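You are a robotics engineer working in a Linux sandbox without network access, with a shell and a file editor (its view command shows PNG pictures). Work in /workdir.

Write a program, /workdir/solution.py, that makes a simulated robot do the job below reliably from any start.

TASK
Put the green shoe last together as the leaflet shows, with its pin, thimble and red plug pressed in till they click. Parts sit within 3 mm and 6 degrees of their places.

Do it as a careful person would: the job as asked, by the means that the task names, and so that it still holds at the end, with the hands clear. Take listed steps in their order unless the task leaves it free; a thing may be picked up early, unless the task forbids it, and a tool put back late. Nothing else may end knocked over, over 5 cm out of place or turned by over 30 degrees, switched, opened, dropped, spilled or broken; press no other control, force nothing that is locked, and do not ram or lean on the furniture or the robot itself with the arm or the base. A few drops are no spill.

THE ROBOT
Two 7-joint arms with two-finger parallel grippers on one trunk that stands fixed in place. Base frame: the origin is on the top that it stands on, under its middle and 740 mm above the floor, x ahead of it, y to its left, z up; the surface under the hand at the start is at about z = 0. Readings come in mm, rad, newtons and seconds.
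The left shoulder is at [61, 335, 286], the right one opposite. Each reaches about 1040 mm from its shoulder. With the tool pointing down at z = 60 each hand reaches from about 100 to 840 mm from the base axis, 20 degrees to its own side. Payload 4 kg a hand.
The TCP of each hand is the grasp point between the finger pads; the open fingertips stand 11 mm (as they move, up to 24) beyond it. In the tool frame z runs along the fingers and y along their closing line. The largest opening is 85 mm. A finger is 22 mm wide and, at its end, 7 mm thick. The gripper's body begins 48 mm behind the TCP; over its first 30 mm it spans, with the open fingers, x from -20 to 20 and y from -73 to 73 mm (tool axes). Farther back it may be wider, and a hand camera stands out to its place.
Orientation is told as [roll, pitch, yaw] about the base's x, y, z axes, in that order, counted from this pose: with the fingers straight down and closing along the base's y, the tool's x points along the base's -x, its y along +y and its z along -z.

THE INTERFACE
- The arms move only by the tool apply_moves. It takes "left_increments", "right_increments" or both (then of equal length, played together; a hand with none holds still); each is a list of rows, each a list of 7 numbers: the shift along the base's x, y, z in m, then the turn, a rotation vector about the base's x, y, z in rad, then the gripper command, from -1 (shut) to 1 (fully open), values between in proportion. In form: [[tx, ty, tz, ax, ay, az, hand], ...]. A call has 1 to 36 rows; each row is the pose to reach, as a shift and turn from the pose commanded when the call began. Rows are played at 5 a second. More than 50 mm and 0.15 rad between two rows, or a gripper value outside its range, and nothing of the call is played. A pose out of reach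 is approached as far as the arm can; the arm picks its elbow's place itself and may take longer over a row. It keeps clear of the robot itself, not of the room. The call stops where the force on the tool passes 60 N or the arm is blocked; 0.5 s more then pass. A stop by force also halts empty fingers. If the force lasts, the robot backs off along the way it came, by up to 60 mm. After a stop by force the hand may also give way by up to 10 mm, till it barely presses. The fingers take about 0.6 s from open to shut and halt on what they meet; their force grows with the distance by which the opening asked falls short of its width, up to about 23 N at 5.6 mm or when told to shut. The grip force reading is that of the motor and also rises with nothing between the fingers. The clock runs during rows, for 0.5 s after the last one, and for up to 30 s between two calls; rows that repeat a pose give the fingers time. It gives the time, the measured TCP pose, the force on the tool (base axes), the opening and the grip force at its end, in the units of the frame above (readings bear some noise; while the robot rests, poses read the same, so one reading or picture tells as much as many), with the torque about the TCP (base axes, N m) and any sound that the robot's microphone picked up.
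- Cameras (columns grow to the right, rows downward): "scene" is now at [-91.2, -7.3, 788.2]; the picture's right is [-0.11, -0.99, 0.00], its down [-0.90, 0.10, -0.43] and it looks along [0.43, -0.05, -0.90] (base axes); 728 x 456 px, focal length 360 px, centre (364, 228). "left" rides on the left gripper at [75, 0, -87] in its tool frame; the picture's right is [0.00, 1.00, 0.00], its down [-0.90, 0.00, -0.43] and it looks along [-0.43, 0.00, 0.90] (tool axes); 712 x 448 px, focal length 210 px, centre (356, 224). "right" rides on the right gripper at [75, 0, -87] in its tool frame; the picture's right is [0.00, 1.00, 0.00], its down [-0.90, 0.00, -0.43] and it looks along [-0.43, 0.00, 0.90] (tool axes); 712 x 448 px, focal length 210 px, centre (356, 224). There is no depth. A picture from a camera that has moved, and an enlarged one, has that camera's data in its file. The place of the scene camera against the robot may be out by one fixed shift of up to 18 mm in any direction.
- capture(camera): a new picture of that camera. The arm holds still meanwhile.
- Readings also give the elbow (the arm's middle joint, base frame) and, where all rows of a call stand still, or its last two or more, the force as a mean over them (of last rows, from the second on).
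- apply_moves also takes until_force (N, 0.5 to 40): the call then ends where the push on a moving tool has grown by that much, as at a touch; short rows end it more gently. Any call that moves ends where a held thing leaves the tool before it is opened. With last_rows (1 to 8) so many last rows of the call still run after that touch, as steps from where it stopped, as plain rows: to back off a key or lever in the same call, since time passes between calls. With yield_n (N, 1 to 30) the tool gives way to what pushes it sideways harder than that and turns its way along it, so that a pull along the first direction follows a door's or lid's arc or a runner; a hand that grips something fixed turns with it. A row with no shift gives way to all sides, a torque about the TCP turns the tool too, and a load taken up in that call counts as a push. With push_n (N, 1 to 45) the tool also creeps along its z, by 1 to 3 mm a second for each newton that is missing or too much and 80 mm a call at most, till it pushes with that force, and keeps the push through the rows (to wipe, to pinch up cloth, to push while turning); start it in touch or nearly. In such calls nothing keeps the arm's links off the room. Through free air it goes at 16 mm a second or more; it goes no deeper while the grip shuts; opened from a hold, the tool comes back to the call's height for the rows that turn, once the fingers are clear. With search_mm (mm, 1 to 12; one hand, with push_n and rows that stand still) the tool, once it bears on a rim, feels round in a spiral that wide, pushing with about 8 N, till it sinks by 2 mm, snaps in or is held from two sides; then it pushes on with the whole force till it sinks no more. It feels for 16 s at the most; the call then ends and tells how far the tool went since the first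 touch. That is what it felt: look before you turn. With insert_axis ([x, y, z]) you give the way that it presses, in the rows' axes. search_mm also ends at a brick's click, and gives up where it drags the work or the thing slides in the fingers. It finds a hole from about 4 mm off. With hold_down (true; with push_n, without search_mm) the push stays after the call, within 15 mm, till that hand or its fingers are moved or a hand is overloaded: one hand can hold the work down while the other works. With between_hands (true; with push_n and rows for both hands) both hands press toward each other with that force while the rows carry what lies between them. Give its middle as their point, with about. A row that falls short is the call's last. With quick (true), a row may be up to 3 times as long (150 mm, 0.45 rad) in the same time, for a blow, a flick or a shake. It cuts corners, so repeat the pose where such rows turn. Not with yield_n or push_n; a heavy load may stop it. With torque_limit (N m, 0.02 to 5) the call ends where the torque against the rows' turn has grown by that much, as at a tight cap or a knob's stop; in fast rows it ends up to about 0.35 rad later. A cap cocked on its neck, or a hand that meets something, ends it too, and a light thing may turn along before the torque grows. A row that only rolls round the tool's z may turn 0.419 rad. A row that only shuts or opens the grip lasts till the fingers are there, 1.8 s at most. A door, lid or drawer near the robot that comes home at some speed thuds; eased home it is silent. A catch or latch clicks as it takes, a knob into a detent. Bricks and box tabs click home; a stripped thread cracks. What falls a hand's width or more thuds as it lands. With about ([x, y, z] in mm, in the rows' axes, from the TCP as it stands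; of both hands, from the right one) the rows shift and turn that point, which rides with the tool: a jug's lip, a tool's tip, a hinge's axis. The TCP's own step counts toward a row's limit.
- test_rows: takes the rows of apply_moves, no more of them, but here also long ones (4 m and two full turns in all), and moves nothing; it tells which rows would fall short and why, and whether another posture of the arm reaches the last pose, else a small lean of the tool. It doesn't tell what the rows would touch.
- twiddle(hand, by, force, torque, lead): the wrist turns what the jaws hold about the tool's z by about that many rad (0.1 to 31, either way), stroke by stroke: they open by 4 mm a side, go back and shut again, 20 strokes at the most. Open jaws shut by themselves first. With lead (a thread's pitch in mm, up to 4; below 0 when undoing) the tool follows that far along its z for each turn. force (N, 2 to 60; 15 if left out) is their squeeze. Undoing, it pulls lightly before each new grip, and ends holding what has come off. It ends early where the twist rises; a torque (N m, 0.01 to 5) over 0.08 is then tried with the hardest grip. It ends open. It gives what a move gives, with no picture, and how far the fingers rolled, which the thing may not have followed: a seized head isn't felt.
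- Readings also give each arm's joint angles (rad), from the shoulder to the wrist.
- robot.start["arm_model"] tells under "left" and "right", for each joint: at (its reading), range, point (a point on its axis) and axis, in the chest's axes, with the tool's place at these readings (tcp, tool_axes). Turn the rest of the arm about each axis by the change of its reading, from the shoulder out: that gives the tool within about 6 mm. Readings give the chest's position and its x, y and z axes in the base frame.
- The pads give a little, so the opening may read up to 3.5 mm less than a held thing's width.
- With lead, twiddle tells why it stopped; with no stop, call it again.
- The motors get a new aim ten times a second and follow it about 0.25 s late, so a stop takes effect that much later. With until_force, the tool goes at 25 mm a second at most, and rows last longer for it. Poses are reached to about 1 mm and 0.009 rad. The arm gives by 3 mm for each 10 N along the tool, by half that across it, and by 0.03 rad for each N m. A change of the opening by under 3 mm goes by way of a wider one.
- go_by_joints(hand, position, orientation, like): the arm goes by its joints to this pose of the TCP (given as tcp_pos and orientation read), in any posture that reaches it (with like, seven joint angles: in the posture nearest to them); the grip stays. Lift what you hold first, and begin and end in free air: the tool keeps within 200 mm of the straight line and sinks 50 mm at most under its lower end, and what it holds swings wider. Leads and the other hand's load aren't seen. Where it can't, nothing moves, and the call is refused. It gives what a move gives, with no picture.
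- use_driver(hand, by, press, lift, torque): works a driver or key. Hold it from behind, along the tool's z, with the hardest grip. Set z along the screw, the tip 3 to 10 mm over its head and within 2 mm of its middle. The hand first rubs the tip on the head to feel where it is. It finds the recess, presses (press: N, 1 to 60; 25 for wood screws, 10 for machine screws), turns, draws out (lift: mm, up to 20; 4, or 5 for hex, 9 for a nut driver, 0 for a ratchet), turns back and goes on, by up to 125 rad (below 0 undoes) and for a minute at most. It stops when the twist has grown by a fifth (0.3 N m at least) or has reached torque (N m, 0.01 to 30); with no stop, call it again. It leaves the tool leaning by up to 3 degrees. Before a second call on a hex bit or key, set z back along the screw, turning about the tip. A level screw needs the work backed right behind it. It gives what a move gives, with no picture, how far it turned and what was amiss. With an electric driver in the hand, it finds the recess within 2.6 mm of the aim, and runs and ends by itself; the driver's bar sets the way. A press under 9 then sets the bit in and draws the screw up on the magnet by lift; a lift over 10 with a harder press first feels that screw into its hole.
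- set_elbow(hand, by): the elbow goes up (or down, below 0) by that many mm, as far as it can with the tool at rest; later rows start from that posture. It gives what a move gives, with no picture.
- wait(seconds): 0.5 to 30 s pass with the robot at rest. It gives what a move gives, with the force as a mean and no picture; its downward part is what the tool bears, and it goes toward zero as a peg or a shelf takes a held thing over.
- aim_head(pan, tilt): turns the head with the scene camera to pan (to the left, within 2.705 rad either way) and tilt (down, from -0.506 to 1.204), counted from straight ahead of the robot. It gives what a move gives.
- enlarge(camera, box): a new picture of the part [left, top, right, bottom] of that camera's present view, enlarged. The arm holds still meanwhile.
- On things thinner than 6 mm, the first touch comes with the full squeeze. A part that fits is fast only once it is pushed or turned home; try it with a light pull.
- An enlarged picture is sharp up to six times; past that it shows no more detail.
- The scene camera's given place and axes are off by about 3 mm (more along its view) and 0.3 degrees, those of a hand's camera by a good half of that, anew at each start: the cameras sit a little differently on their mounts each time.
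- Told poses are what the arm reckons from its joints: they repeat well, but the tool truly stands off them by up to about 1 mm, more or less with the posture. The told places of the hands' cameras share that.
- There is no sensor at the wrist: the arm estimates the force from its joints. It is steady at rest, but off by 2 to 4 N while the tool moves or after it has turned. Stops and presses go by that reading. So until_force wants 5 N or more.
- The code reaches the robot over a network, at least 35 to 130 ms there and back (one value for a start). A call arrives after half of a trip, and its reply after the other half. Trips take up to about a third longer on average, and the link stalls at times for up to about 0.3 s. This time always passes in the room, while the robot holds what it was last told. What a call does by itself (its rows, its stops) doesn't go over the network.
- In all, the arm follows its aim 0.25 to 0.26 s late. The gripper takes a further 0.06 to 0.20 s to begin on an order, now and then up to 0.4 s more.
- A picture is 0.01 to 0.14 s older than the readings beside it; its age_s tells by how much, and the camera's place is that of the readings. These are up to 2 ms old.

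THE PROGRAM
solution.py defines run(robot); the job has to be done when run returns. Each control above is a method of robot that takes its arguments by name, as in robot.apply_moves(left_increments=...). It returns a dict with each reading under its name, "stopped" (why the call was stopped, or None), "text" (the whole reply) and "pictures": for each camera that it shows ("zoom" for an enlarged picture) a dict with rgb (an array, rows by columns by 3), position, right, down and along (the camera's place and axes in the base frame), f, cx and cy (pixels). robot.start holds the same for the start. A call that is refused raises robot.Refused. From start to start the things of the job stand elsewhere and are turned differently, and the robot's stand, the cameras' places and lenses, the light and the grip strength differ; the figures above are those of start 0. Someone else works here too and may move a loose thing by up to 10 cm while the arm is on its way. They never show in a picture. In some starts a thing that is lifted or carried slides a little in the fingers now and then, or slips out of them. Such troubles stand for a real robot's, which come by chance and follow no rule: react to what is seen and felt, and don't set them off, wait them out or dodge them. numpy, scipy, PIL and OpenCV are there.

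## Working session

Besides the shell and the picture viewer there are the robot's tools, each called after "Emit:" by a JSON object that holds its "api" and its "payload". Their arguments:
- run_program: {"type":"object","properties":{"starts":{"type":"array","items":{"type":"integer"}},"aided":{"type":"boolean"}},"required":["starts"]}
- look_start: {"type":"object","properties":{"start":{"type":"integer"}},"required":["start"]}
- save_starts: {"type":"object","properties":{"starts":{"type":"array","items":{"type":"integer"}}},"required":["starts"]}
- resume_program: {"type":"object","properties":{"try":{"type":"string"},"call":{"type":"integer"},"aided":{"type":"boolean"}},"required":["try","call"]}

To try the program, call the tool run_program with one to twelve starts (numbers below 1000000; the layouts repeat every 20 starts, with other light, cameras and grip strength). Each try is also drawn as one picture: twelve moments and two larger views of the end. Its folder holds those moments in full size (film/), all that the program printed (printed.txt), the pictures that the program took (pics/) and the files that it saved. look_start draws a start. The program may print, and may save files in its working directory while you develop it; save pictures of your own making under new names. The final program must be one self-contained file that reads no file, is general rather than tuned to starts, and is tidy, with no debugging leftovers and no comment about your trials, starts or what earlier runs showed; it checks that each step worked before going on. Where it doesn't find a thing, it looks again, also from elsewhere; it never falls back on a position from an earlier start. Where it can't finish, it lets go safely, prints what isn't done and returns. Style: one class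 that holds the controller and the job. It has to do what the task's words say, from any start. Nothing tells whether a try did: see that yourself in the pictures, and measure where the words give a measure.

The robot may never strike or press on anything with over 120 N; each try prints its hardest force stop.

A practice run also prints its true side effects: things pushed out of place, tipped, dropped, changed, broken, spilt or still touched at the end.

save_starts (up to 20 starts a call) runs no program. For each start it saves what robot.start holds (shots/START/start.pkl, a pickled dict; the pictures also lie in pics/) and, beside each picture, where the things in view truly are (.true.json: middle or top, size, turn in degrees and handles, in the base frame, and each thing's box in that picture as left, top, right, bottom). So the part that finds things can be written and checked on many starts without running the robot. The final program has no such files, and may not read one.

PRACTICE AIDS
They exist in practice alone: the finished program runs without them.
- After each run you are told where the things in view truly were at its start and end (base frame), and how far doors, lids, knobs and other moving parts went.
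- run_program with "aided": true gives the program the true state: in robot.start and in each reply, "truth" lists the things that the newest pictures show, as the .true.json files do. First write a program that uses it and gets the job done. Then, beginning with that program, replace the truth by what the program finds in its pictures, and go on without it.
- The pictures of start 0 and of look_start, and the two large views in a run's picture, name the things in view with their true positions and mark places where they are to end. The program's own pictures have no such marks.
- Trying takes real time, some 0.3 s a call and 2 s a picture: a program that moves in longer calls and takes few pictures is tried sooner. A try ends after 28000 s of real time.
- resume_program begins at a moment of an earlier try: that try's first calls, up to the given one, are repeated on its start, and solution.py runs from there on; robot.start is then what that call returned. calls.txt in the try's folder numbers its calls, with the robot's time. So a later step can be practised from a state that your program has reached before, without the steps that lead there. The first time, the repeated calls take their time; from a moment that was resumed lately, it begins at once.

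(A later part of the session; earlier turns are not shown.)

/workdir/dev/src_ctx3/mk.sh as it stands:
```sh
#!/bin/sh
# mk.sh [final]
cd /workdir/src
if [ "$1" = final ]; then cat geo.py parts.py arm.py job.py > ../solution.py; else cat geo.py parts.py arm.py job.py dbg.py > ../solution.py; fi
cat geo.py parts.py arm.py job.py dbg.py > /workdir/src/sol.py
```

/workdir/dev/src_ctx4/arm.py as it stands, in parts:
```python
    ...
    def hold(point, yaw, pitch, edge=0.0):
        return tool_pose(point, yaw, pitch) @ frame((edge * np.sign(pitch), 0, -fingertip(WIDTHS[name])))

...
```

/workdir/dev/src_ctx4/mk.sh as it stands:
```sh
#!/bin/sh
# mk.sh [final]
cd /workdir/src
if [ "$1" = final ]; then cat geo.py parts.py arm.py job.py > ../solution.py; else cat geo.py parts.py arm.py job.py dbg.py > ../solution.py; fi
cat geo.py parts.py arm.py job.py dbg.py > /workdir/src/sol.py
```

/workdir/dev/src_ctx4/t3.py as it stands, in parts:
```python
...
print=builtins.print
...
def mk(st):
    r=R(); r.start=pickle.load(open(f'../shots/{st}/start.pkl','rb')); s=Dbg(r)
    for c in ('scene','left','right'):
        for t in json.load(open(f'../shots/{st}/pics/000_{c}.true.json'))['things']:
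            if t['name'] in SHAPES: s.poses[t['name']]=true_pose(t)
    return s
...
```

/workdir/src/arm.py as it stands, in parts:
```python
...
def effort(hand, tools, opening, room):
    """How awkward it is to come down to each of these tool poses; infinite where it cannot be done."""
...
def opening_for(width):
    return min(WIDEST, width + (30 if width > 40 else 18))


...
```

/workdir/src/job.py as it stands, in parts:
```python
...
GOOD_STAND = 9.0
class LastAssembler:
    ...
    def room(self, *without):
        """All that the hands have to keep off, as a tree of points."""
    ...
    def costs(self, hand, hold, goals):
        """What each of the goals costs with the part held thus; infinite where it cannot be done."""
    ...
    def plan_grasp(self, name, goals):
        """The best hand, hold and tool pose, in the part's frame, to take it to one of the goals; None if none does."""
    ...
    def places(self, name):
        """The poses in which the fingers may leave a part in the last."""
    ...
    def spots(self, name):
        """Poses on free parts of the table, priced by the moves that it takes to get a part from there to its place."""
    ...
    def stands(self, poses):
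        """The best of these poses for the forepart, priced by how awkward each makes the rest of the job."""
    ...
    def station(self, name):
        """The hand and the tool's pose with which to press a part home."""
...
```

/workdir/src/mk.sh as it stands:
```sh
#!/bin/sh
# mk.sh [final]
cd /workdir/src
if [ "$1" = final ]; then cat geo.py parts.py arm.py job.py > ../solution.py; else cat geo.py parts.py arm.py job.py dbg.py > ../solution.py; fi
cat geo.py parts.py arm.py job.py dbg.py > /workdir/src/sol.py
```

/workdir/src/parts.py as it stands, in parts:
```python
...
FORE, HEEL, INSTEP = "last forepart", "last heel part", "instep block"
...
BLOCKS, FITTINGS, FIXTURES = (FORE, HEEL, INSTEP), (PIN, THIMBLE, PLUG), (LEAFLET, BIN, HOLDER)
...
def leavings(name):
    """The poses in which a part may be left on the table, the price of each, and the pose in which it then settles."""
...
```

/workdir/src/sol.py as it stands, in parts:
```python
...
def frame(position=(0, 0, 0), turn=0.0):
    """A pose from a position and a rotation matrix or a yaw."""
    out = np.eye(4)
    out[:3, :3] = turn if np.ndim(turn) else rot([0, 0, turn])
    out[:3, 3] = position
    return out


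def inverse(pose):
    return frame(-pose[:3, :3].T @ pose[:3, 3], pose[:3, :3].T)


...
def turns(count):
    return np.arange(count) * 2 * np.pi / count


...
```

```bash
cd /workdir/src; cat > plan0.py <<'EOF'
from t3 import *
def simulate(s,names,out):
    def desc(n,hand,hold,grasp):
        T=s.poses[n]@grasp; e=effort(hand,T[None],opening_for(hold.width),s.room(n))[0]
        return f"{n.split()[-1][:4] if n!=HEEL else 'heel'} {hand[0]} w{hold.width:.0f} t{np.degrees(np.arcsin(T[2,0])):.0f} {e:.1f}"
    for n in names:
        if n not in s.poses: out.append(n+' unseen'); continue
        for k in range(6):
            t=time.time()
            plan=s.plan_grasp(n,s.places(n)) or s.plan_grasp(n,s.spots(n))
            if not plan: out.append('NOPLAN '+n); return False
            d=desc(n,*plan); hand,hold,grasp=plan
            pl=s.places(n); c=s.costs(hand,hold,pl)
            if np.isfinite(c.min()):
                T=pl.poses[c.argmin()]@inverse(hold.held)
                out.append(d+f'>{c.min():.1f} t{np.degrees(np.arcsin(T[2,0])):.0f} ({time.time()-t:.0f}s)'); break
            old=s.poses.pop(n); g=s.spots(n); c=s.costs(hand,hold,g); p=g.poses[c.argmin()]
            T=p@inverse(hold.held)
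            ways=leavings(n); j=c.argmin()%len(ways); s.poses[n]=p@inverse(ways[j][0])@ways[j][2]
            out.append(d+f' down {c.min():.1f} way{j} t{np.degrees(np.arcsin(T[2,0])):.0f} ({time.time()-t:.0f}s)')
        else: out.append('STUCK'); return False
        del s.poses[n]; s.station(n); s.done.append(n)
    return True
def room_for(s,out):
    t=time.time(); here=s.stands(s.poses[FORE][None]).prices[0]
    if here>GOOD_STAND:
        grid = product(range(140, 480, 30), range(-150, 151, 30), turns(12))
        goals = s.stands(np.array([frame((x, y, 0), yaw) for x, y, yaw in grid])); best=goals.prices.min()
        out.append(f'here {here:.1f} best {best:.1f} ({time.time()-t:.0f}s)')
        plan=s.plan_grasp(FORE,goals)
        if plan and here>best+2:
            c=s.costs(plan[0],plan[1],goals); s.poses[FORE]=goals.poses[c.argmin()]; out.append(f'fore {plan[0][0]} {goals.prices[c.argmin()]:.1f}')
    else: out.append(f'here {here:.1f}')
if __name__=='__main__':
  for st in (eval(sys.argv[1]) if len(sys.argv)>1 else range(20)):
    s=mk(st); out=[str(st)]
    try:
        room_for(s,out); simulate(s,(HEEL,INSTEP)+FITTINGS,out)
    except RuntimeError as e: out.append('!!!! '+str(e))
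    print(' | '.join(out),flush=True)
EOF
./mk.sh; (python3 plan0.py "range(0,10)" > /tmp/a.txt 2>&1 & python3 plan0.py "range(10,20)" > /tmp/b.txt 2>&1; wait); cat /tmp/a.txt /tmp/b.txt
```

```text
0 | here 10.4 best 6.8 (2s) | fore l 6.8 | heel l w59 t15 1.8>1.6 t15 (0s) | bloc r w48 t0 1.2>2.2 t0 (0s) | pin r w13 t0 0.9>1.1 t0 (1s) | thim r w18 t0 0.9>1.1 t0 (1s) | plug r w14 t-15 4.2>2.2 t-15 (0s)
1 | here 7.9 | heel l w59 t0 1.7>1.3 t0 (0s) | bloc l w48 t-15 1.0>2.1 t-15 (0s) | pin r w13 t0 1.0>1.2 t0 (0s) | thim r w18 t-15 0.9>1.6 t-15 (0s) | plug r w14 t0 2.1>1.2 t0 (0s)
2 | here 35.6 best 5.8 (1s) | fore l 5.8 | heel l w59 t0 1.5>0.9 t0 (0s) | bloc l w48 t0 1.2>1.0 t0 (0s) | pin l w13 t0 1.7>1.4 t0 (0s) | thim l w18 t0 1.2>1.0 t0 (1s) | plug r w14 t0 1.4>1.4 t0 (0s)
3 | here 10.4 best 5.7 (1s) | fore r 5.9 | heel l w59 t0 1.1>0.9 t0 (0s) | bloc l w48 t-15 1.1 down 13.8 way0 t-15 (21s) | bloc l w48 t0 1.5>1.0 t0 (0s) | pin r w13 t0 1.3>1.2 t0 (0s) | thim r w18 t0 0.9>0.9 t0 (1s) | plug r w14 t-30 1.4>3.0 t-30 (0s)
4 | here 60.9 best 7.6 (3s) | fore l 7.7 | heel r w59 t0 1.0>1.4 t0 (0s) | bloc r w48 t0 1.4>1.1 t0 (0s) | pin l w13 t0 1.3>1.4 t0 (1s) | thim l w18 t-15 1.6>1.8 t-15 (1s) | plug l w14 t0 1.0>1.3 t0 (0s)
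5 | here 15.7 best 6.2 (2s) | fore l 6.8 | heel l w59 t-15 1.1>1.8 t-15 (0s) | bloc l w48 t-15 2.5>1.9 t-15 (0s) | lock pin unseen | thim r w18 t-30 1.2>2.8 t-30 (0s) | plug r w14 t0 1.4>1.3 t0 (1s)
6 | here 13.1 best 7.2 (2s) | fore r 7.2 | heel r w59 t15 2.6>1.6 t15 (0s) | bloc r w48 t0 1.2>2.1 t0 (0s) | pin l w13 t0 1.2>1.6 t0 (0s) | thim r w18 t0 0.9>0.9 t0 (1s) | plug r w14 t0 0.9>1.2 t0 (0s)
7 | here 47.9 best 10.2 (3s) | fore r 11.0 | heel r w59 t0 1.0>1.1 t0 (0s) | bloc l w48 t15 2.9>2.7 t15 (0s) | pin l w13 t-15 1.6>1.6 t-15 (1s) | thim r w18 t0 4.0>1.2 t0 (1s) | size plug unseen
8 | here 6.9 | heel r w59 t0 1.8>1.3 t0 (0s) | bloc l w48 t-45 1.5 down 15.3 way0 t-45 (30s) | bloc l w48 t0 1.7>0.8 t0 (0s) | pin l w13 t0 1.2>1.3 t0 (1s) | thim r w18 t15 4.3>1.7 t15 (0s) | plug r w14 t-30 2.7>3.4 t-30 (0s)
9 | here 9.9 best 8.4 (2s) | heel r w59 t0 1.6>2.2 t0 (0s) | bloc l w48 t-30 1.8>2.8 t-30 (0s) | pin l w13 t0 1.8>1.4 t0 (0s) | thim l w18 t0 2.8>0.9 t0 (1s) | plug r w14 t-30 2.5>3.3 t-30 (0s)
10 | here 8.6 | heel l w59 t0 2.0>1.5 t0 (0s) | bloc r w48 t0 1.5>1.1 t0 (0s) | pin l w13 t0 1.3>1.6 t0 (1s) | thim r w18 t-15 0.9>2.0 t-15 (1s) | plug l w14 t0 2.5>1.6 t0 (1s)
11 | here 39.4 best 5.9 (1s) | fore l 5.9 | heel l w59 t15 2.4>1.6 t15 (0s) | bloc r w48 t0 1.6>0.9 t0 (0s) | pin r w13 t-15 1.1>2.3 t-15 (0s) | thim r w18 t0 1.6>1.0 t0 (0s) | plug r w14 t0 1.7>1.4 t0 (1s)
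12 | here 42.7 best 5.5 (1s) | fore r 5.5 | heel l w59 t0 2.1>0.9 t0 (0s) | bloc r w48 t0 1.3>1.0 t0 (0s) | pin r w13 t0 1.5>1.5 t0 (0s) | thim l w18 t0 1.1>1.0 t0 (1s) | plug l w14 t0 2.4>1.4 t0 (0s)
13 | here 9.1 best 5.7 (2s) | fore r 5.7 | heel r w59 t15 3.4>1.7 t15 (0s) | bloc r w48 t0 2.2>1.2 t0 (0s) | pin r w13 t0 1.1>1.3 t0 (0s) | thim r w18 t0 1.6>1.0 t0 (0s) | plug r w14 t-30 1.2>3.1 t-30 (0s)
14 | here 12.1 best 7.0 (2s) | fore l 7.6 | heel r w59 t0 2.0>1.4 t0 (0s) | bloc l w48 t30 4.0>3.2 t30 (0s) | pin l w13 t0 3.5>1.2 t0 (0s) | thim l w18 t0 1.3>1.1 t0 (1s) | plug l w14 t0 1.1>1.4 t0 (0s)
15 | here 7.2 | heel l w59 t0 0.8>1.2 t0 (0s) | bloc l w48 t-30 1.2>2.9 t-30 (0s) | pin r w13 t0 0.9>1.3 t0 (1s) | thim r w18 t0 0.9>1.3 t0 (1s) | plug r w14 t-15 0.9>2.4 t-15 (0s)
16 | here 6.0 | heel l w59 t0 1.5>1.1 t0 (0s) | bloc l w48 t0 1.7>1.1 t0 (0s) | pin r w13 t0 0.9>1.3 t0 (1s) | thim r w18 t-15 1.1>1.9 t-15 (0s) | plug r w14 t0 1.3>1.4 t0 (0s)
17 | here 7.6 | heel r w59 t0 1.2>2.0 t0 (0s) | bloc l w48 t-30 2.5>2.7 t-30 (0s) | pin r w13 t0 2.1>1.3 t0 (0s) | thim r w18 t-15 1.6>1.8 t-15 (1s) | plug r w14 t0 0.9>1.3 t0 (0s)
18 | here 11.0 best 5.3 (1s) | fore l 5.3 | heel r w59 t0 1.1>1.1 t0 (0s) | bloc l w48 t0 1.0>0.9 t0 (0s) | pin r w13 t0 0.9>1.3 t0 (1s) | thim l w18 t0 1.2>1.0 t0 (1s) | plug r w14 t-15 1.7>2.3 t-15 (0s)
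19 | here 29.7 best 6.5 (2s) | fore l 6.5 | heel r w59 t0 1.3>1.2 t0 (0s) | bloc l w48 t-15 1.0 down 13.4 way0 t-15 (27s) | bloc r w48 t0 1.1>1.1 t0 (0s) | pin l w13 t0 1.1>1.4 t0 (1s) | thim r w18 t15 1.5>1.6 t15 (1s) | plug r w14 t0 1.2>1.4 t0 (1s)
```

Emit:
{"api": "run_program", "payload": {"starts": [46,47,48,49,51,55,57], "aided": true}}

```text
start 46: the program ran to its end; ended at 935 s after 670 calls; force stops 0; side effects: none; picture: runs/016_start46/film.png
truly, at the start (base frame, mm): last forepart middle [325.0, -201.0, 23.0], turned -6.0 degrees; last heel part middle [207.0, 87.0, 39.0], turned -177.0 degrees; instep block middle [234.0, 203.0, 21.0], turned 84.0 degrees; steel thimble middle [236.0, 8.0, 16.0], turned -7.0 degrees; size plug middle [293.0, -14.0, 7.0], turned -135.0 degrees; leaflet middle [523.0, -80.0, 133.0], turned -90.0 degrees; fittings holder middle [276.0, -320.0, 8.0], turned -90.0 degrees; parts bin middle [501.0, -525.0, 63.0], turned -94.0 degrees
truly, at the end (base frame, mm): last forepart middle [296.0, -143.0, 23.0], turned -35.0 degrees; last heel part middle [207.0, -86.0, 39.0], turned -34.0 degrees; instep block middle [259.0, -121.0, 57.0], turned -35.0 degrees; lock pin middle [269.0, -132.0, 41.0], turned -52.0 degrees; steel thimble middle [188.0, -70.0, 64.0], turned -47.0 degrees; size plug middle [213.0, -85.0, 74.0], turned 102.0 degrees; fittings holder middle [276.0, -320.0, 8.0], turned -90.0 degrees; parts bin middle [501.0, -525.0, 63.0], turned -94.0 degrees; leaflet middle [530.0, -81.0, 133.0], turned -91.0 degrees
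Trying again: the last forepart is not where it was seen.
Trying again: the steel thimble is not between the fingers.
Trying again: the steel thimble cannot be found.
Trying again: the steel thimble is not where it was seen.
Trying again: the steel thimble is not where it was seen.
Trying again: the steel thimble is not where it was seen.
Trying again: the steel thimble is not where it was seen.
Trying again: the steel thimble is not where it was seen.
Trying again: the steel thimble is not where it was seen.
Trying again: the size plug was not gripped well.
The shoe last is put together.
DONE 5 t 934.8 calls 670 cpu 321

start 47: the program ran to its end; ended at 382 s after 298 calls; force stops 0; side effects: none; picture: runs/016_start47/film.png
truly, at the start (base frame, mm): last forepart middle [71.0, 178.0, 23.0], turned 82.0 degrees; last heel part middle [201.0, 23.0, 39.0], turned 94.0 degrees; instep block middle [289.0, 367.0, 21.0], turned -96.0 degrees; lock pin middle [72.0, -145.0, 17.0], turned -109.0 degrees; steel thimble middle [40.0, 66.0, 16.0], turned 14.0 degrees; size plug middle [108.0, -57.0, 7.0], turned -87.0 degrees; leaflet middle [370.0, 66.0, 133.0], turned -92.0 degrees; fittings holder middle [176.0, -170.0, 8.0], turned -90.0 degrees
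truly, at the end (base frame, mm): last forepart middle [140.0, 190.0, 23.0], turned 120.0 degrees; last heel part middle [195.0, 100.0, 39.0], turned 120.0 degrees; instep block middle [165.0, 153.0, 57.0], turned 120.0 degrees; lock pin middle [160.0, 168.0, 41.0], turned -153.0 degrees; steel thimble middle [205.0, 77.0, 64.0], turned 1.0 degrees; size plug middle [190.0, 102.0, 74.0], turned -79.0 degrees; parts bin middle [401.0, -375.0, 63.0], turned -94.0 degrees; fittings holder middle [176.0, -170.0, 8.0], turned -90.0 degrees; leaflet middle [370.0, 66.0, 133.0], turned -92.0 degrees
The shoe last is put together.
DONE 5 t 382.1 calls 298 cpu 48

start 48: the program ran to its end; ended at 404 s after 321 calls; force stops 0; side effects: none; picture: runs/016_start48/film.png
truly, at the start (base frame, mm): last forepart middle [327.0, 9.0, 23.0], turned -49.0 degrees; last heel part middle [166.0, 35.0, 39.0], turned 105.0 degrees; instep block middle [197.0, 320.0, 21.0], turned -104.0 degrees; lock pin middle [323.0, -148.0, 17.0], turned -82.0 degrees; steel thimble middle [505.0, -316.0, 16.0], turned 11.0 degrees; size plug middle [554.0, -160.0, 7.0], turned 23.0 degrees; fittings holder middle [376.0, -220.0, 8.0], turned -90.0 degrees; leaflet middle [566.0, 87.0, 133.0], turned -98.0 degrees; parts bin middle [601.0, -425.0, 63.0], turned -94.0 degrees
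truly, at the end (base frame, mm): last forepart middle [327.0, 9.0, 23.0], turned -49.0 degrees; last heel part middle [255.0, 87.0, 39.0], turned -49.0 degrees; instep block middle [296.0, 40.0, 57.0], turned -49.0 degrees; lock pin middle [303.0, 27.0, 41.0], turned -61.0 degrees; steel thimble middle [241.0, 107.0, 64.0], turned -24.0 degrees; size plug middle [261.0, 86.0, 74.0], turned 91.0 degrees; fittings holder middle [376.0, -220.0, 8.0], turned -90.0 degrees; parts bin middle [601.0, -425.0, 63.0], turned -94.0 degrees
Trying again: the steel thimble is not where it was seen.
Trying again: the steel thimble is not where it was seen.
The shoe last is put together.
DONE 5 t 403.6 calls 321 cpu 87

start 49: the program ran to its end; ended at 467 s after 332 calls; force stops 0; side effects: none; picture: runs/016_start49/film.png
truly, at the start (base frame, mm): last forepart middle [144.0, -32.0, 23.0], turned -128.0 degrees; last heel part middle [193.0, 209.0, 39.0], turned 112.0 degrees; instep block middle [7.0, 172.0, 21.0], turned -63.0 degrees; lock pin middle [281.0, -169.0, 17.0], turned -74.0 degrees; steel thimble middle [74.0, -210.0, 16.0], turned -29.0 degrees; size plug middle [321.0, -160.0, 7.0], turned -34.0 degrees; leaflet middle [370.0, 85.0, 133.0], turned -93.0 degrees; parts bin middle [401.0, -425.0, 63.0], turned -94.0 degrees; fittings holder middle [176.0, -220.0, 8.0], turned -90.0 degrees
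truly, at the end (base frame, mm): last forepart middle [203.0, 82.0, 23.0], turned 85.0 degrees; last heel part middle [196.0, -24.0, 39.0], turned 85.0 degrees; instep block middle [201.0, 37.0, 57.0], turned 85.0 degrees; lock pin middle [206.0, 52.0, 41.0], turned -53.0 degrees; steel thimble middle [191.0, -48.0, 64.0], turned -144.0 degrees; size plug middle [192.0, -19.0, 74.0], turned 95.0 degrees; parts bin middle [401.0, -425.0, 63.0], turned -94.0 degrees; fittings holder middle [176.0, -220.0, 8.0], turned -90.0 degrees; leaflet middle [370.0, 85.0, 133.0], turned -93.0 degrees
Trying again: the last heel part cannot be made out in the fingers.
Trying again: the last forepart is not between the fingers.
The shoe last is put together.
DONE 5 t 467.3 calls 332 cpu 72

start 51: the program ran to its end; ended at 348 s after 287 calls; force stops 0; side effects: none; picture: runs/016_start51/film.png
truly, at the start (base frame, mm): last forepart middle [340.0, 47.0, 23.0], turned 175.0 degrees; last heel part middle [329.0, 283.0, 39.0], turned 152.0 degrees; instep block middle [375.0, 161.0, 21.0], turned 167.0 degrees; lock pin middle [258.0, -223.0, 17.0], turned -96.0 degrees; steel thimble middle [358.0, -256.0, 16.0], turned 22.0 degrees; size plug middle [371.0, -114.0, 7.0], turned -127.0 degrees; leaflet middle [573.0, 70.0, 133.0], turned -90.0 degrees; fittings holder middle [326.0, -170.0, 8.0], turned -90.0 degrees; parts bin middle [551.0, -375.0, 63.0], turned -94.0 degrees
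truly, at the end (base frame, mm): last forepart middle [331.0, 31.0, 23.0], turned 30.0 degrees; last heel part middle [242.0, -25.0, 39.0], turned 30.0 degrees; instep block middle [295.0, 6.0, 57.0], turned 31.0 degrees; lock pin middle [309.0, 11.0, 41.0], turned -136.0 degrees; steel thimble middle [219.0, -35.0, 64.0], turned 65.0 degrees; size plug middle [244.0, -19.0, 74.0], turned -162.0 degrees; parts bin middle [551.0, -375.0, 63.0], turned -94.0 degrees; fittings holder middle [326.0, -170.0, 8.0], turned -90.0 degrees
Trying again: the last heel part is not where it was seen.
The shoe last is put together.
DONE 5 t 347.9 calls 287 cpu 42

start 55: the program ran to its end; ended at 455 s after 361 calls; force stops 0; side effects: none; picture: runs/016_start55/film.png
truly, at the start (base frame, mm): last forepart middle [291.0, -70.0, 23.0], turned -138.0 degrees; last heel part middle [376.0, 112.0, 39.0], turned -35.0 degrees; instep block middle [237.0, 247.0, 21.0], turned -25.0 degrees; lock pin middle [433.0, -138.0, 17.0], turned -152.0 degrees; steel thimble middle [461.0, -233.0, 16.0], turned -160.0 degrees; size plug middle [281.0, -226.0, 7.0], turned 82.0 degrees; leaflet middle [623.0, -80.0, 133.0], turned -90.0 degrees; fittings holder middle [376.0, -320.0, 8.0], turned -90.0 degrees
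truly, at the end (base frame, mm): last forepart middle [291.0, -71.0, 23.0], turned -138.0 degrees; last heel part middle [367.0, 3.0, 39.0], turned -138.0 degrees; instep block middle [322.0, -38.0, 57.0], turned -138.0 degrees; lock pin middle [309.0, -47.0, 41.0], turned -125.0 degrees; steel thimble middle [514.0, -291.0, 8.0], turned 36.0 degrees; size plug middle [281.0, -226.0, 7.0], turned 82.0 degrees; fittings holder middle [376.0, -320.0, 8.0], turned -90.0 degrees; parts bin middle [601.0, -525.0, 63.0], turned -94.0 degrees
Trying again: the steel thimble is not where it was seen.
Trying again: the steel thimble is not between the fingers.
Trying again: neither hand can get at the steel thimble.
Trying again: neither hand can get at the steel thimble.
Trying again: neither hand can get at the steel thimble.
Trying again: neither hand can get at the steel thimble.
Trying again: neither hand can get at the steel thimble.
Trying again: neither hand can get at the steel thimble.
Trying again: neither hand can get at the steel thimble.
Trying again: neither hand can get at the steel thimble.
Trying again: neither hand can get at the steel thimble.
Trying again: neither hand can get at the steel thimble.
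Trying again: neither hand can get at the steel thimble.
Trying again: neither hand can get at the steel thimble.
Trying again: neither hand can get at the steel thimble.
Trying again: neither hand can get at the steel thimble.
Not in place: steel thimble, size plug.
DONE 3 t 256.0 calls 361 cpu 244

start 57: the program ran to its end; ended at 310 s after 256 calls; force stops 0; side effects: none; picture: runs/016_start57/film.png
truly, at the start (base frame, mm): last forepart middle [263.0, -86.0, 23.0], turned -33.0 degrees; last heel part middle [274.0, 161.0, 39.0], turned 113.0 degrees; instep block middle [280.0, 333.0, 21.0], turned 92.0 degrees; steel thimble middle [462.0, -168.0, 16.0], turned -9.0 degrees; leaflet middle [497.0, 101.0, 133.0], turned -97.0 degrees; fittings holder middle [276.0, -220.0, 8.0], turned -90.0 degrees; parts bin middle [501.0, -425.0, 63.0], turned -94.0 degrees
truly, at the end (base frame, mm): last forepart middle [262.0, -86.0, 23.0], turned -33.0 degrees; last heel part middle [171.0, -31.0, 39.0], turned -33.0 degrees; instep block middle [223.0, -65.0, 57.0], turned -33.0 degrees; lock pin middle [234.0, -75.0, 41.0], turned 1.0 degrees; steel thimble middle [151.0, -15.0, 64.0], turned 129.0 degrees; size plug middle [176.0, -30.0, 74.0], turned 123.0 degrees; parts bin middle [501.0, -425.0, 63.0], turned -94.0 degrees; fittings holder middle [276.0, -220.0, 8.0], turned -90.0 degrees; leaflet middle [497.0, 101.0, 133.0], turned -97.0 degrees
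The shoe last is put together.
DONE 5 t 310.3 calls 256 cpu 42
```

```bash
cd /workdir/runs; awk '/GRASP steel/{f=1} f' 016_start55/trace.txt | cut -c1-200 | head -50
```

```text
[170] t=199.9 GRASP steel thimble right [ 461. -234.   50.] w 18 tilt -0.0 roll 0.0 twist [0.01] down [ 0.  0. -1.] cpu 39
  [172/61] measure r steel thi 0.89 moved [0.5 0.7 0. ] [ 0.   0.  18.1] at [ 461.6 -233.    16. ]
  [174/62] measure r steel thi 0.00 moved [0. 0. 0.] [0. 0. 0.] at [ 461.6 -233.    16. ]
  [179/64] find r steel thi 0.91 moved [0. 0. 0.] [0. 0. 0.] at [ 503.4 -320.7    8.1] down [ 1.    0.   -0.08]
!! Trying again: the steel thimble is not where it was seen.
  [186/66] find s parts bin 0.45 moved [0. 0. 0.] [0. 0. 0.] at [ 600.  -528.1   62.5] down [ 0.  0. -1.]
  [187/67] find s parts bin 0.35 moved [0. 0. 0.] [0. 0. 0.] at [ 606.4 -572.9   62.5] down [-0.  0. -1.]
  [188/68] find s steel thi 0.50 moved [0. 0. 0.] [0. 0. 0.] at [637.  654.9  16. ] down [ 0. -0. -1.]
  [189/69] find s steel thi 0.50 moved [0. 0. 0.] [0. 0. 0.] at [641.8 666.7   8.2] down [ 1.   -0.   -0.06]
  [190/70] find s steel thi 0.56 moved [0. 0. 0.] [0. 0. 0.] at [650.5 674.9   8.3] down [ 1.   -0.   -0.06]
  [191/71] find s steel thi 0.84 moved [0. 0. 0.] [0. 0. 0.] at [ 502.2 -321.8    8.2] down [ 1.    0.   -0.08]
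[191] t=215.8 GRASP steel thimble right [ 493. -302.   28.] w 18 tilt -40.0 roll 0.0 twist [0.42] down [ 1.    0.   -0.08] cpu 55
  [194/72] measure r steel thi 0.85 moved [-1.   1.8 -0.1] [-0.4 -0.2 -0.9] at [ 501.3 -319.9    8.1]
  [195/73] measure r leaflet 0.76 moved [-6.6 -2.1 -0. ] [-0.  0.  0.] at [599.  -86.9 132.5]
  [197/74] measure r steel thi 0.93 moved [-0.4  0.9  0. ] [-0.  0.  0.] at [ 500.9 -319.     8.1]
  [201/75] load r steel thi 0.88 moved [-0.8  1.3 -0.3] [1.1 0.6 1. ] at [ 500.1 -317.6    7.8]
!! Trying again: the steel thimble is not between the fingers.
  [211/77] find s parts bin 0.47 moved [0. 0. 0.] [0. 0. 0.] at [ 600.  -528.1   62.5] down [ 0.  0. -1.]
  [212/78] find s parts bin 0.38 moved [0. 0. 0.] [0. 0. 0.] at [ 606.5 -572.4   62.5] down [-0. -0. -1.]
  [213/79] find s parts bin 0.38 moved [0. 0. 0.] [0. 0. 0.] at [ 613.6 -570.8   62.5] down [ 0. -0. -1.]
  [214/80] find s steel thi 0.48 moved [0. 0. 0.] [0. 0. 0.] at [637.1 654.8  16. ] down [ 0. -0. -1.]
  [215/81] find s steel thi 0.34 moved [0. 0. 0.] [0. 0. 0.] at [ 507.4 -286.3   16. ] down [ 0.  0. -1.]
  [216/82] find s steel thi 0.42 moved [0. 0. 0.] [0. 0. 0.] at [700.7 679.6  16. ] down [ 0. -0. -1.]
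  [217/83] find s steel thi 0.47 moved [0. 0. 0.] [0. 0. 0.] at [648.6 673.    8.1] down [ 1.    0.   -0.07]
  [218/84] find s steel thi 0.61 moved [0. 0. 0.] [0. 0. 0.] at [649.7 673.8   8.7] down [ 1.   -0.   -0.02]
  [219/85] find s steel thi 0.85 moved [0. 0. 0.] [0. 0. 0.] at [ 513.8 -291.     8.2] down [ 1.    0.   -0.08]
!! Trying again: neither hand can get at the steel thimble.
  [224/87] find s parts bin 0.46 moved [0. 0. 0.] [0. 0. 0.] at [ 600.  -528.1   62.5] down [ 0.  0. -1.]
  [225/88] find s parts bin 0.37 moved [0. 0. 0.] [0. 0. 0.] at [ 606.6 -572.4   62.5] down [-0.  0. -1.]
  [226/89] find s steel thi 0.64 moved [0. 0. 0.] [0. 0. 0.] at [639.7 676.5  16. ] down [ 0. -0. -1.]
  [227/90] find s steel thi 0.38 moved [0. 0. 0.] [0. 0. 0.] at [639.2 656.   16. ] down [ 0. -0. -1.]
  [228/91] find s steel thi 0.36 moved [0. 0. 0.] [0. 0. 0.] at [ 507.6 -286.2   16. ] down [ 0.  0. -1.]
  [229/92] find s steel thi 0.63 moved [0. 0. 0.] [0. 0. 0.] at [648.4 672.5   8.8] down [ 1.   -0.   -0.01]
  [230/93] find s steel thi 0.85 moved [0. 0. 0.] [0. 0. 0.] at [ 513.7 -291.     8.2] down [ 1.    0.   -0.08]
!! Trying again: neither hand can get at the steel thimble.
  [235/95] find s parts bin 0.46 moved [0. 0. 0.] [0. 0. 0.] at [ 600.  -528.    62.5] down [ 0.  0. -1.]
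  [236/96] find s parts bin 0.38 moved [0. 0. 0.] [0. 0. 0.] at [ 606.6 -572.    62.5] down [ 0.  0. -1.]
  [237/97] find s parts bin 0.36 moved [0. 0. 0.] [0. 0. 0.] at [ 606.6 -572.5   62.5] down [-0.  0. -1.]
  [238/98] find s steel thi 0.45 moved [0. 0. 0.] [0. 0. 0.] at [636.9 654.8  16. ] down [ 0. -0. -1.]
  [239/99] find s steel thi 0.31 moved [0. 0. 0.] [0. 0. 0.] at [ 506.8 -286.6   16. ] down [ 0.  0. -1.]
  [240/100] find s steel thi 0.42 moved [0. 0. 0.] [0. 0. 0.] at [650.  675.3   8.3] down [ 1.   -0.   -0.09]
  [241/101] find s steel thi 0.86 moved [0. 0. 0.] [0. 0. 0.] at [ 513.8 -291.     8.2] down [ 1.    0.   -0.08]
!! Trying again: neither hand can get at the steel thimble.
  [246/103] find s parts bin 0.46 moved [0. 0. 0.] [0. 0. 0.] at [ 600.  -528.1   62.5] down [ 0.  0. -1.]
  [247/104] find s parts bin 0.37 moved [0. 0. 0.] [0. 0. 0.] at [ 606.4 -572.7   62.5] down [ 0.  0. -1.]
  [248/105] find s parts bin 0.37 moved [0. 0. 0.] [0. 0. 0.] at [ 606.5 -572.3   62.5] down [-0. -0. -1.]
  [249/106] find s steel thi 0.49 moved [0. 0. 0.] [0. 0. 0.] at [637.3 654.7  16. ] down [ 0. -0. -1.]
  [250/107] find s steel thi 0.31 moved [0. 0. 0.] [0. 0. 0.] at [ 506.7 -286.6   16. ] down [ 0.  0. -1.]
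  [251/108] find s steel thi 0.49 moved [0. 0. 0.] [0. 0. 0.] at [639.7 669.8  16. ] down [ 0. -0. -1.]
  [252/109] find s steel thi 0.49 moved [0. 0. 0.] [0. 0. 0.] at [648.4 672.8   8.1] down [ 1.    0.   -0.07]
```

```bash
cd /workdir/runs; awk '/GRASP steel/{f=1} f' 016_start46/trace.txt | cut -c1-175 | grep -v "measure . last fore" | head -130
```

```text
[210] t=269.9 GRASP steel thimble right [238.  10.  50.] w 18 tilt -0.0 roll -0.0 twist [-0.05] down [ 0.  0. -1.] cpu 43
  [213/67] measure r steel thi 0.90 moved [-0.9  0.6  0. ] [0.  0.  9.4] at [236.6  10.8  16. ]
  [215/68] measure r steel thi 0.85 moved [ 0.2 -0.1  0. ] [ 0.   0.  -0.9] at [236.8  10.7  16. ]
  [219/69] load r steel thi 0.88 moved [-0.6 -0.5  0. ] [-0.2 -1.4 -1.5] at [236.2  10.1  16. ]
   width 17.1
!! Trying again: the steel thimble is not between the fingers.
  [226/72] inspect r steel thi 0.31 moved [ 0.  -0.   2.6] [ 0.1 -0.   0. ] at [190.6 -66.2  66.6]
  [233/74] find s steel thi 0.47 moved [0. 0. 0.] [0. 0. 0.] at [640.7 657.5  16. ] down [ 0. -0. -1.]
  [234/75] find s steel thi 0.49 moved [0. 0. 0.] [0. 0. 0.] at [697.8 678.7  16. ] down [ 0.  0. -1.]
  [235/76] find s steel thi 0.42 moved [0. 0. 0.] [0. 0. 0.] at [284.8 -28.1  16. ] down [ 0.  0. -1.]
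  [236/77] find s steel thi 0.67 moved [0. 0. 0.] [0. 0. 0.] at [651.7 674.9   8.8] down [ 1.    0.   -0.02]
  [237/78] find s steel thi 0.43 moved [0. 0. 0.] [0. 0. 0.] at [642.3 659.2  16. ] down [ 0. -0.  1.]
  [238/79] find s steel thi 0.55 moved [0. 0. 0.] [0. 0. 0.] at [651.7 675.5   8.1] down [ 1.   -0.   -0.07]
  [239/80] find s steel thi 0.56 moved [0. 0. 0.] [0. 0. 0.] at [283.8 -23.9  18. ] down [ 0.58 -0.02  0.81]
  [240/81] find s steel thi 0.45 moved [0. 0. 0.] [0. 0. 0.] at [284.6 -23.8  13. ] down [ 0.96 -0.    0.29]
  [241/82] find s steel thi 0.32 moved [0. 0. 0.] [0. 0. 0.] at [284.3 -24.7  14.3] down [ 0.82  0.01 -0.57]
  [242/83] find s size plug 0.87 moved [0. 0. 0.] [0. 0. 0.] at [421.1 -37.9   6.5] down [-0.  0. -1.]
  [248/85] find l steel thi 0.63 moved [0. 0. 0.] [0. 0. 0.] at [287.8 -22.3   8.5] down [ 0.99 -0.   -0.1 ]
  [249/86] find l steel thi 0.57 moved [0. 0. 0.] [0. 0. 0.] at [289.1 -21.    8.5] down [ 1.    0.   -0.04]
  [250/87] find l steel thi 0.47 moved [0. 0. 0.] [0. 0. 0.] at [ -3.6 -55.6   8.2] down [ 1.   -0.   -0.08]
  [251/88] find l steel thi 0.58 moved [0. 0. 0.] [0. 0. 0.] at [288.5 -20.1   9.2] down [ 0.99  0.   -0.15]
  [252/89] find l steel thi 0.53 moved [0. 0. 0.] [0. 0. 0.] at [288.1 -19.4   9.7] down [ 0.98 -0.   -0.19]
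  [253/90] find l steel thi 0.54 moved [0. 0. 0.] [0. 0. 0.] at [289.  -17.3  12.6] down [ 0.96 -0.    0.27]
  [259/92] find r steel thi 0.63 moved [0. 0. 0.] [0. 0. 0.] at [-1.4 58.1  8.1] down [ 1.   -0.   -0.07]
  [260/93] find r steel thi 0.55 moved [0. 0. 0.] [0. 0. 0.] at [290.6 -25.    8.2] down [ 1.   -0.   -0.08]
  [261/94] find r steel thi 0.44 moved [0. 0. 0.] [0. 0. 0.] at [289.9 -26.6   8.3] down [ 1.   -0.   -0.06]
  [262/95] find r steel thi 0.62 moved [0. 0. 0.] [0. 0. 0.] at [290.1 -26.2  13.5] down [0.94 0.   0.33]
  [263/96] find r steel thi 0.46 moved [0. 0. 0.] [0. 0. 0.] at [301.5 -41.   18. ] down [0.59 0.01 0.81]
  [264/97] find r steel thi 0.51 moved [0. 0. 0.] [0. 0. 0.] at [291.5 -29.5  16.7] down [ 0.54  0.02 -0.84]
  [276/100] find r steel thi 0.60 moved [0. 0. 0.] [0. 0. 0.] at [287.7 -22.8   8.1] down [ 1.   -0.   -0.07]
  [277/101] find r steel thi 0.59 moved [0. 0. 0.] [0. 0. 0.] at [291.  -26.4  13. ] down [ 0.96 -0.01  0.29]
  [278/102] find r steel thi 0.55 moved [0. 0. 0.] [0. 0. 0.] at [287.9 -23.7  13.3] down [ 0.95 -0.    0.32]
  [279/103] find r steel thi 0.63 moved [0. 0. 0.] [0. 0. 0.] at [287.5 -22.3  14.5] down [ 0.81 -0.   -0.59]
  [286/105] find l steel thi 0.45 moved [0. 0. 0.] [0. 0. 0.] at [-2.  18.9 16. ] down [ 0. -0. -1.]
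  [287/106] find l steel thi 0.50 moved [0. 0. 0.] [0. 0. 0.] at [-16.7  19.1  16. ] down [ 0. -0. -1.]
  [288/107] find l steel thi 0.51 moved [0. 0. 0.] [0. 0. 0.] at [290.1 -20.4   8.9] down [ 1.    0.   -0.01]
  [289/108] find l steel thi 0.60 moved [0. 0. 0.] [0. 0. 0.] at [-11.3  -9.3   9.4] down [ 1.   -0.    0.02]
  [290/109] find l steel thi 0.50 moved [0. 0. 0.] [0. 0. 0.] at [-41.4  14.7   8.5] down [ 1.   -0.   -0.04]
  [291/110] find l steel thi 0.37 moved [0. 0. 0.] [0. 0. 0.] at [291.1 -19.   13.2] down [ 0.95 -0.    0.31]
  [292/111] find l steel thi 0.36 moved [0. 0. 0.] [0. 0. 0.] at [293.5 -21.5  13. ] down [0.96 0.   0.3 ]
  [293/112] find l steel thi 0.35 moved [0. 0. 0.] [0. 0. 0.] at [292.6 -18.3  17.9] down [0.62 0.01 0.78]
  [300/114] find r steel thi 0.39 moved [0. 0. 0.] [0. 0. 0.] at [302.  -34.6  16. ] down [-0. -0. -1.]
  [301/115] find r steel thi 0.59 moved [0. 0. 0.] [0. 0. 0.] at [-67.2 -11.5   8.4] down [ 1.   -0.   -0.05]
  [302/116] find r steel thi 0.47 moved [0. 0. 0.] [0. 0. 0.] at [  76.9 -355.1    8.1] down [ 1.   -0.   -0.07]
  [303/117] find r steel thi 0.49 moved [0. 0. 0.] [0. 0. 0.] at [-66.9 -18.7   8.1] down [ 1.    0.   -0.08]
  [304/118] find r steel thi 0.41 moved [0. 0. 0.] [0. 0. 0.] at [288.6 -26.6  13.3] down [0.95 0.   0.32]
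  [305/119] find r steel thi 0.57 moved [0. 0. 0.] [0. 0. 0.] at [291.7 -24.3   9.5] down [ 0.98  0.   -0.18]
  [306/120] find r steel thi 0.41 moved [0. 0. 0.] [0. 0. 0.] at [206.5 -78.   88.1] down [ 0.97 -0.   -0.25]
  [313/122] find l steel thi 0.58 moved [0. 0. 0.] [0. 0. 0.] at [289.6 -19.6   8.5] down [ 1.   -0.   -0.04]
  [314/123] find l steel thi 0.57 moved [0. 0. 0.] [0. 0. 0.] at [290.1 -21.2   8.2] down [ 1.   -0.   -0.08]
  [315/124] find l steel thi 0.57 moved [0. 0. 0.] [0. 0. 0.] at [288.4 -21.1   8.5] down [ 1.   0.  -0.1]
  [316/125] find l steel thi 0.47 moved [0. 0. 0.] [0. 0. 0.] at [292.4 -14.2  13.2] down [0.95 0.   0.31]
  [317/126] find l steel thi 0.47 moved [0. 0. 0.] [0. 0. 0.] at [290.2 -14.3  12.9] down [0.96 0.   0.29]
  [318/127] find l steel thi 0.44 moved [0. 0. 0.] [0. 0. 0.] at [291.3 -18.8   9.9] down [ 0.98 -0.   -0.2 ]
  [325/129] find r steel thi 0.60 moved [0. 0. 0.] [0. 0. 0.] at [290.8 -28.5   8.3] down [ 1.   -0.   -0.09]
  [326/130] find r steel thi 0.59 moved [0. 0. 0.] [0. 0. 0.] at [291.5 -36.2  13.7] down [ 0.86 -0.01 -0.51]
  [327/131] find r steel thi 0.44 moved [0. 0. 0.] [0. 0. 0.] at [289.6 -34.6  13.5] down [0.94 0.   0.33]
  [328/132] find r steel thi 0.55 moved [0. 0. 0.] [0. 0. 0.] at [290.1 -30.7   9.6] down [ 0.98 -0.   -0.18]
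!! Trying again: the steel thimble cannot be found.
  [333/135] inspect r steel thi 0.36 moved [-0.  -0.   2.5] [ 0.1 -0.1 -0. ] at [191.2 -67.8  66.5]
  [339/137] find s steel thi 0.53 moved [0. 0. 0.] [0. 0. 0.] at [640. 656.  16.] down [ 0. -0. -1.]
  [340/138] find s steel thi 0.34 moved [0. 0. 0.] [0. 0. 0.] at [ 740.4 -672.7   16. ] down [-0. -0. -1.]
  [341/139] find s steel thi 0.37 moved [0. 0. 0.] [0. 0. 0.] at [288.5 -29.4  16. ] down [ 0.  0. -1.]
  [342/140] find s steel thi 0.47 moved [0. 0. 0.] [0. 0. 0.] at [642.  658.2  16. ] down [ 0. -0.  1.]
  [343/141] find s steel thi 0.65 moved [0. 0. 0.] [0. 0. 0.] at [650.5 672.9   8.8] down [ 1.    0.   -0.01]
  [344/142] find s steel thi 0.45 moved [0. 0. 0.] [0. 0. 0.] at [648.4 661.1   8.4] down [ 1.    0.   -0.04]
  [345/143] find s steel thi 0.33 moved [0. 0. 0.] [0. 0. 0.] at [283.3 -24.9  13.5] down [0.94 0.   0.33]
  [346/144] find s steel thi 0.59 moved [0. 0. 0.] [0. 0. 0.] at [283.7 -23.9  18.1] down [ 0.58 -0.02  0.81]
  [347/145] find s steel thi 0.42 moved [0. 0. 0.] [0. 0. 0.] at [284.5 -24.   12.9] down [ 0.96 -0.    0.29]
  [353/147] find l steel thi 0.58 moved [0. 0. 0.] [0. 0. 0.] at [ -3. -30.  16.] down [-0. -0. -1.]
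  [354/148] find l steel thi 0.73 moved [0. 0. 0.] [0. 0. 0.] at [-12.8 -51.9   8. ] down [ 1.   -0.   -0.07]
  [355/149] find l steel thi 0.52 moved [0. 0. 0.] [0. 0. 0.] at [ -1.8 -53.4   8.3] down [ 1.   -0.   -0.09]
  [356/150] find l steel thi 0.60 moved [0. 0. 0.] [0. 0. 0.] at [289.6 -21.2   8.4] down [ 1.    0.   -0.09]
  [357/151] find l steel thi 0.47 moved [0. 0. 0.] [0. 0. 0.] at [289.  -18.9  10. ] down [ 0.98 -0.   -0.21]
  [358/152] find l steel thi 0.55 moved [0. 0. 0.] [0. 0. 0.] at [289.  -16.5  12.7] down [ 0.96 -0.    0.27]
  [359/153] find l steel thi 0.55 moved [0. 0. 0.] [0. 0. 0.] at [288.1 -19.5   9.7] down [ 0.98 -0.   -0.19]
  [365/155] find r steel thi 0.69 moved [0. 0. 0.] [0. 0. 0.] at [ 3.  52.9  8.1] down [ 1.   -0.   -0.07]
  [366/156] find r steel thi 0.90 moved [0. 0. 0.] [0. 0. 0.] at [290.8 -23.    8.2] down [ 1.   -0.   -0.08]
[366] t=500.2 GRASP steel thimble right [285. -20.  29.] w 18 tilt 5.0 roll -0.0 twist [1.91] down [ 1.   -0.   -0.08] cpu 194
  [369/157] measure r steel thi 0.42 moved [-0.4  1.4  2. ] [-5.  -8.4 -1. ] at [290.4 -21.5  10.2]
  [374/159] find r steel thi 0.84 moved [0. 0. 0.] [0. 0. 0.] at [286.6 -23.5   8.1] down [ 1.   -0.   -0.08]
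!! Trying again: the steel thimble is not where it was seen.
  [382/161] find s steel thi 0.48 moved [0. 0. 0.] [0. 0. 0.] at [642.7 657.6  16. ] down [ 0.  0. -1.]
  [383/162] find s steel thi 0.36 moved [0. 0. 0.] [0. 0. 0.] at [ 742.9 -665.9   16. ] down [-0.  0. -1.]
  [384/163] find s steel thi 0.32 moved [0. 0. 0.] [0. 0. 0.] at [659.3 666.5  16. ] down [-0. -0. -1.]
  [385/164] find s steel thi 0.43 moved [0. 0. 0.] [0. 0. 0.] at [644.  659.5  16. ] down [ 0. -0.  1.]
  [386/165] find s steel thi 0.50 moved [0. 0. 0.] [0. 0. 0.] at [651.3 663.    8.2] down [ 1.    0.   -0.06]
  [387/166] find s steel thi 0.70 moved [0. 0. 0.] [0. 0. 0.] at [653.8 675.5   8.8] down [ 1.    0.   -0.02]
  [388/167] find s steel thi 0.59 moved [0. 0. 0.] [0. 0. 0.] at [283.8 -23.9  18. ] down [ 0.59 -0.02  0.81]
  [389/168] find s steel thi 0.43 moved [0. 0. 0.] [0. 0. 0.] at [284.6 -23.9  12.9] down [ 0.96 -0.    0.28]
  [390/169] find s steel thi 0.37 moved [0. 0. 0.] [0. 0. 0.] at [284.4 -26.1  14.1] down [ 0.84 -0.   -0.55]
[390] t=527.5 GRASP steel thimble right [281. -20.  29.] w 18 tilt 4.0 roll -0.0 twist [1.87] down [ 1.   -0.   -0.08] cpu 211
  [393/170] measure r steel thi 0.52 moved [ 1.7 -1.7  2.6] [-5.9 -9.7 -1.2] at [288.3 -25.2  10.7]
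  [398/172] find r steel thi 0.82 moved [0. 0. 0.] [0. 0. 0.] at [286.7 -23.3   8.1] down [ 1.   -0.   -0.08]
!! Trying again: the steel thimble is not where it was seen.
  [406/174] find s steel thi 0.48 moved [0. 0. 0.] [0. 0. 0.] at [642.6 657.7  16. ] down [ 0.  0. -1.]
  [407/175] find s steel thi 0.27 moved [0. 0. 0.] [0. 0. 0.] at [ 744.7 -668.1   16. ] down [ 0.  0. -1.]
  [408/176] find s steel thi 0.39 moved [0. 0. 0.] [0. 0. 0.] at [284.8 -27.9  16. ] down [ 0.  0. -1.]
  [409/177] find s steel thi 0.49 moved [0. 0. 0.] [0. 0. 0.] at [651.4 663.    8.2] down [ 1.    0.   -0.06]
  [410/178] find s steel thi 0.45 moved [0. 0. 0.] [0. 0. 0.] at [643.9 659.5  16. ] down [ 0. -0.  1.]
  [411/179] find s steel thi 0.70 moved [0. 0. 0.] [0. 0. 0.] at [653.8 675.5   8.9] down [ 1.   -0.   -0.01]
  [412/180] find s steel thi 0.31 moved [0. 0. 0.] [0. 0. 0.] at [283.3 -24.8  13.5] down [0.94 0.   0.33]
  [413/181] find s steel thi 0.38 moved [0. 0. 0.] [0. 0. 0.] at [284.4 -24.4  12.8] down [ 0.96 -0.01  0.28]
  [414/182] find s steel thi 0.60 moved [0. 0. 0.] [0. 0. 0.] at [283.8 -23.9  18. ] down [ 0.59 -0.02  0.81]
[414] t=560.6 GRASP steel thimble right [281. -20.  29.] w 18 tilt 4.0 roll -0.0 twist [1.87] down [ 1.   -0.   -0.08] cpu 228
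  [417/183] measure r steel thi 0.53 moved [ 1.1 -2.4  2.7] [ -6.4 -10.3  -1.7] at [287.8 -25.7  10.8]
  [422/185] find r steel thi 0.82 moved [0. 0. 0.] [0. 0. 0.] at [286.4 -23.2   8.1] down [ 1.   -0.   -0.08]
!! Trying again: the steel thimble is not where it was seen.
  [430/187] find s steel thi 0.46 moved [0. 0. 0.] [0. 0. 0.] at [642.6 657.7  16. ] down [ 0.  0. -1.]
  [431/188] find s steel thi 0.28 moved [0. 0. 0.] [0. 0. 0.] at [ 740.8 -666.2   16. ] down [ 0.  0. -1.]
  [432/189] find s steel thi 0.40 moved [0. 0. 0.] [0. 0. 0.] at [274.9 -24.2  16. ] down [-0.  0. -1.]
  [433/190] find s steel thi 0.50 moved [0. 0. 0.] [0. 0. 0.] at [651.2 663.    8.2] down [ 1.    0.   -0.06]
  [434/191] find s steel thi 0.66 moved [0. 0. 0.] [0. 0. 0.] at [653.7 675.4   8.9] down [ 1.    0.   -0.01]
  [435/192] find s steel thi 0.44 moved [0. 0. 0.] [0. 0. 0.] at [643.9 659.5  16. ] down [ 0. -0.  1.]
  [436/193] find s steel thi 0.55 moved [0. 0. 0.] [0. 0. 0.] at [283.8 -23.9  18.1] down [ 0.58 -0.02  0.81]
  [437/194] find s steel thi 0.36 moved [0. 0. 0.] [0. 0. 0.] at [284.2 -24.5  12.9] down [ 0.96 -0.01  0.28]
  [438/195] find s steel thi 0.39 moved [0. 0. 0.] [0. 0. 0.] at [284.4 -26.1  14.1] down [ 0.84 -0.   -0.55]
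[438] t=594.1 GRASP steel thimble left [281. -20.  29.] w 18 tilt 4.0 roll -0.0 twist [-2.73] down [ 1.   -0.   -0.08] cpu 245
  [442/196] measure l steel thi 0.51 moved [ 3.8 -3.4  2.5] [-5.9 -9.6 -1.4] at [290.3 -26.6  10.7]
  [447/198] find l steel thi 0.47 moved [0. 0. 0.] [0. 0. 0.] at [ 357.  -120.7   16. ] down [ 0.  0. -1.]
  [448/199] find l steel thi 0.38 moved [0. 0. 0.] [0. 0. 0.] at [277.2 -15.2  16. ] down [-0.  0. -1.]
  [449/200] find l steel thi 0.78 moved [0. 0. 0.] [0. 0. 0.] at [288.9 -24.2   8.1] down [ 1.    0.   -0.07]
  [450/201] find l steel thi 0.40 moved [0. 0. 0.] [0. 0. 0.] at [289.2 -24.8   8.6] down [ 1.   -0.   -0.03]
  [451/202] find l steel thi 0.40 moved [0. 0. 0.] [0. 0. 0.] at [300.9 -80.5  16. ] down [-0. -0.  1.]
!! Trying again: the steel thimble is not where it was seen.
  [460/204] find s steel thi 0.49 moved [0. 0. 0.] [0. 0. 0.] at [641.2 657.5  16. ] down [ 0. -0. -1.]
  [461/205] find s steel thi 0.45 moved [0. 0. 0.] [0. 0. 0.] at [698.4 679.   16. ] down [-0.  0. -1.]
  [462/206] find s steel thi 0.32 moved [0. 0. 0.] [0. 0. 0.] at [ 744.9 -666.8   16. ] down [ 0. -0. -1.]
  [463/207] find s steel thi 0.63 moved [0. 0. 0.] [0. 0. 0.] at [645.7 670.4   8.7] down [ 1.   -0.   -0.03]
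  [464/208] find s steel thi 0.55 moved [0. 0. 0.] [0. 0. 0.] at [646.8 671.    8.1] down [ 1.    0.   -0.06]
```

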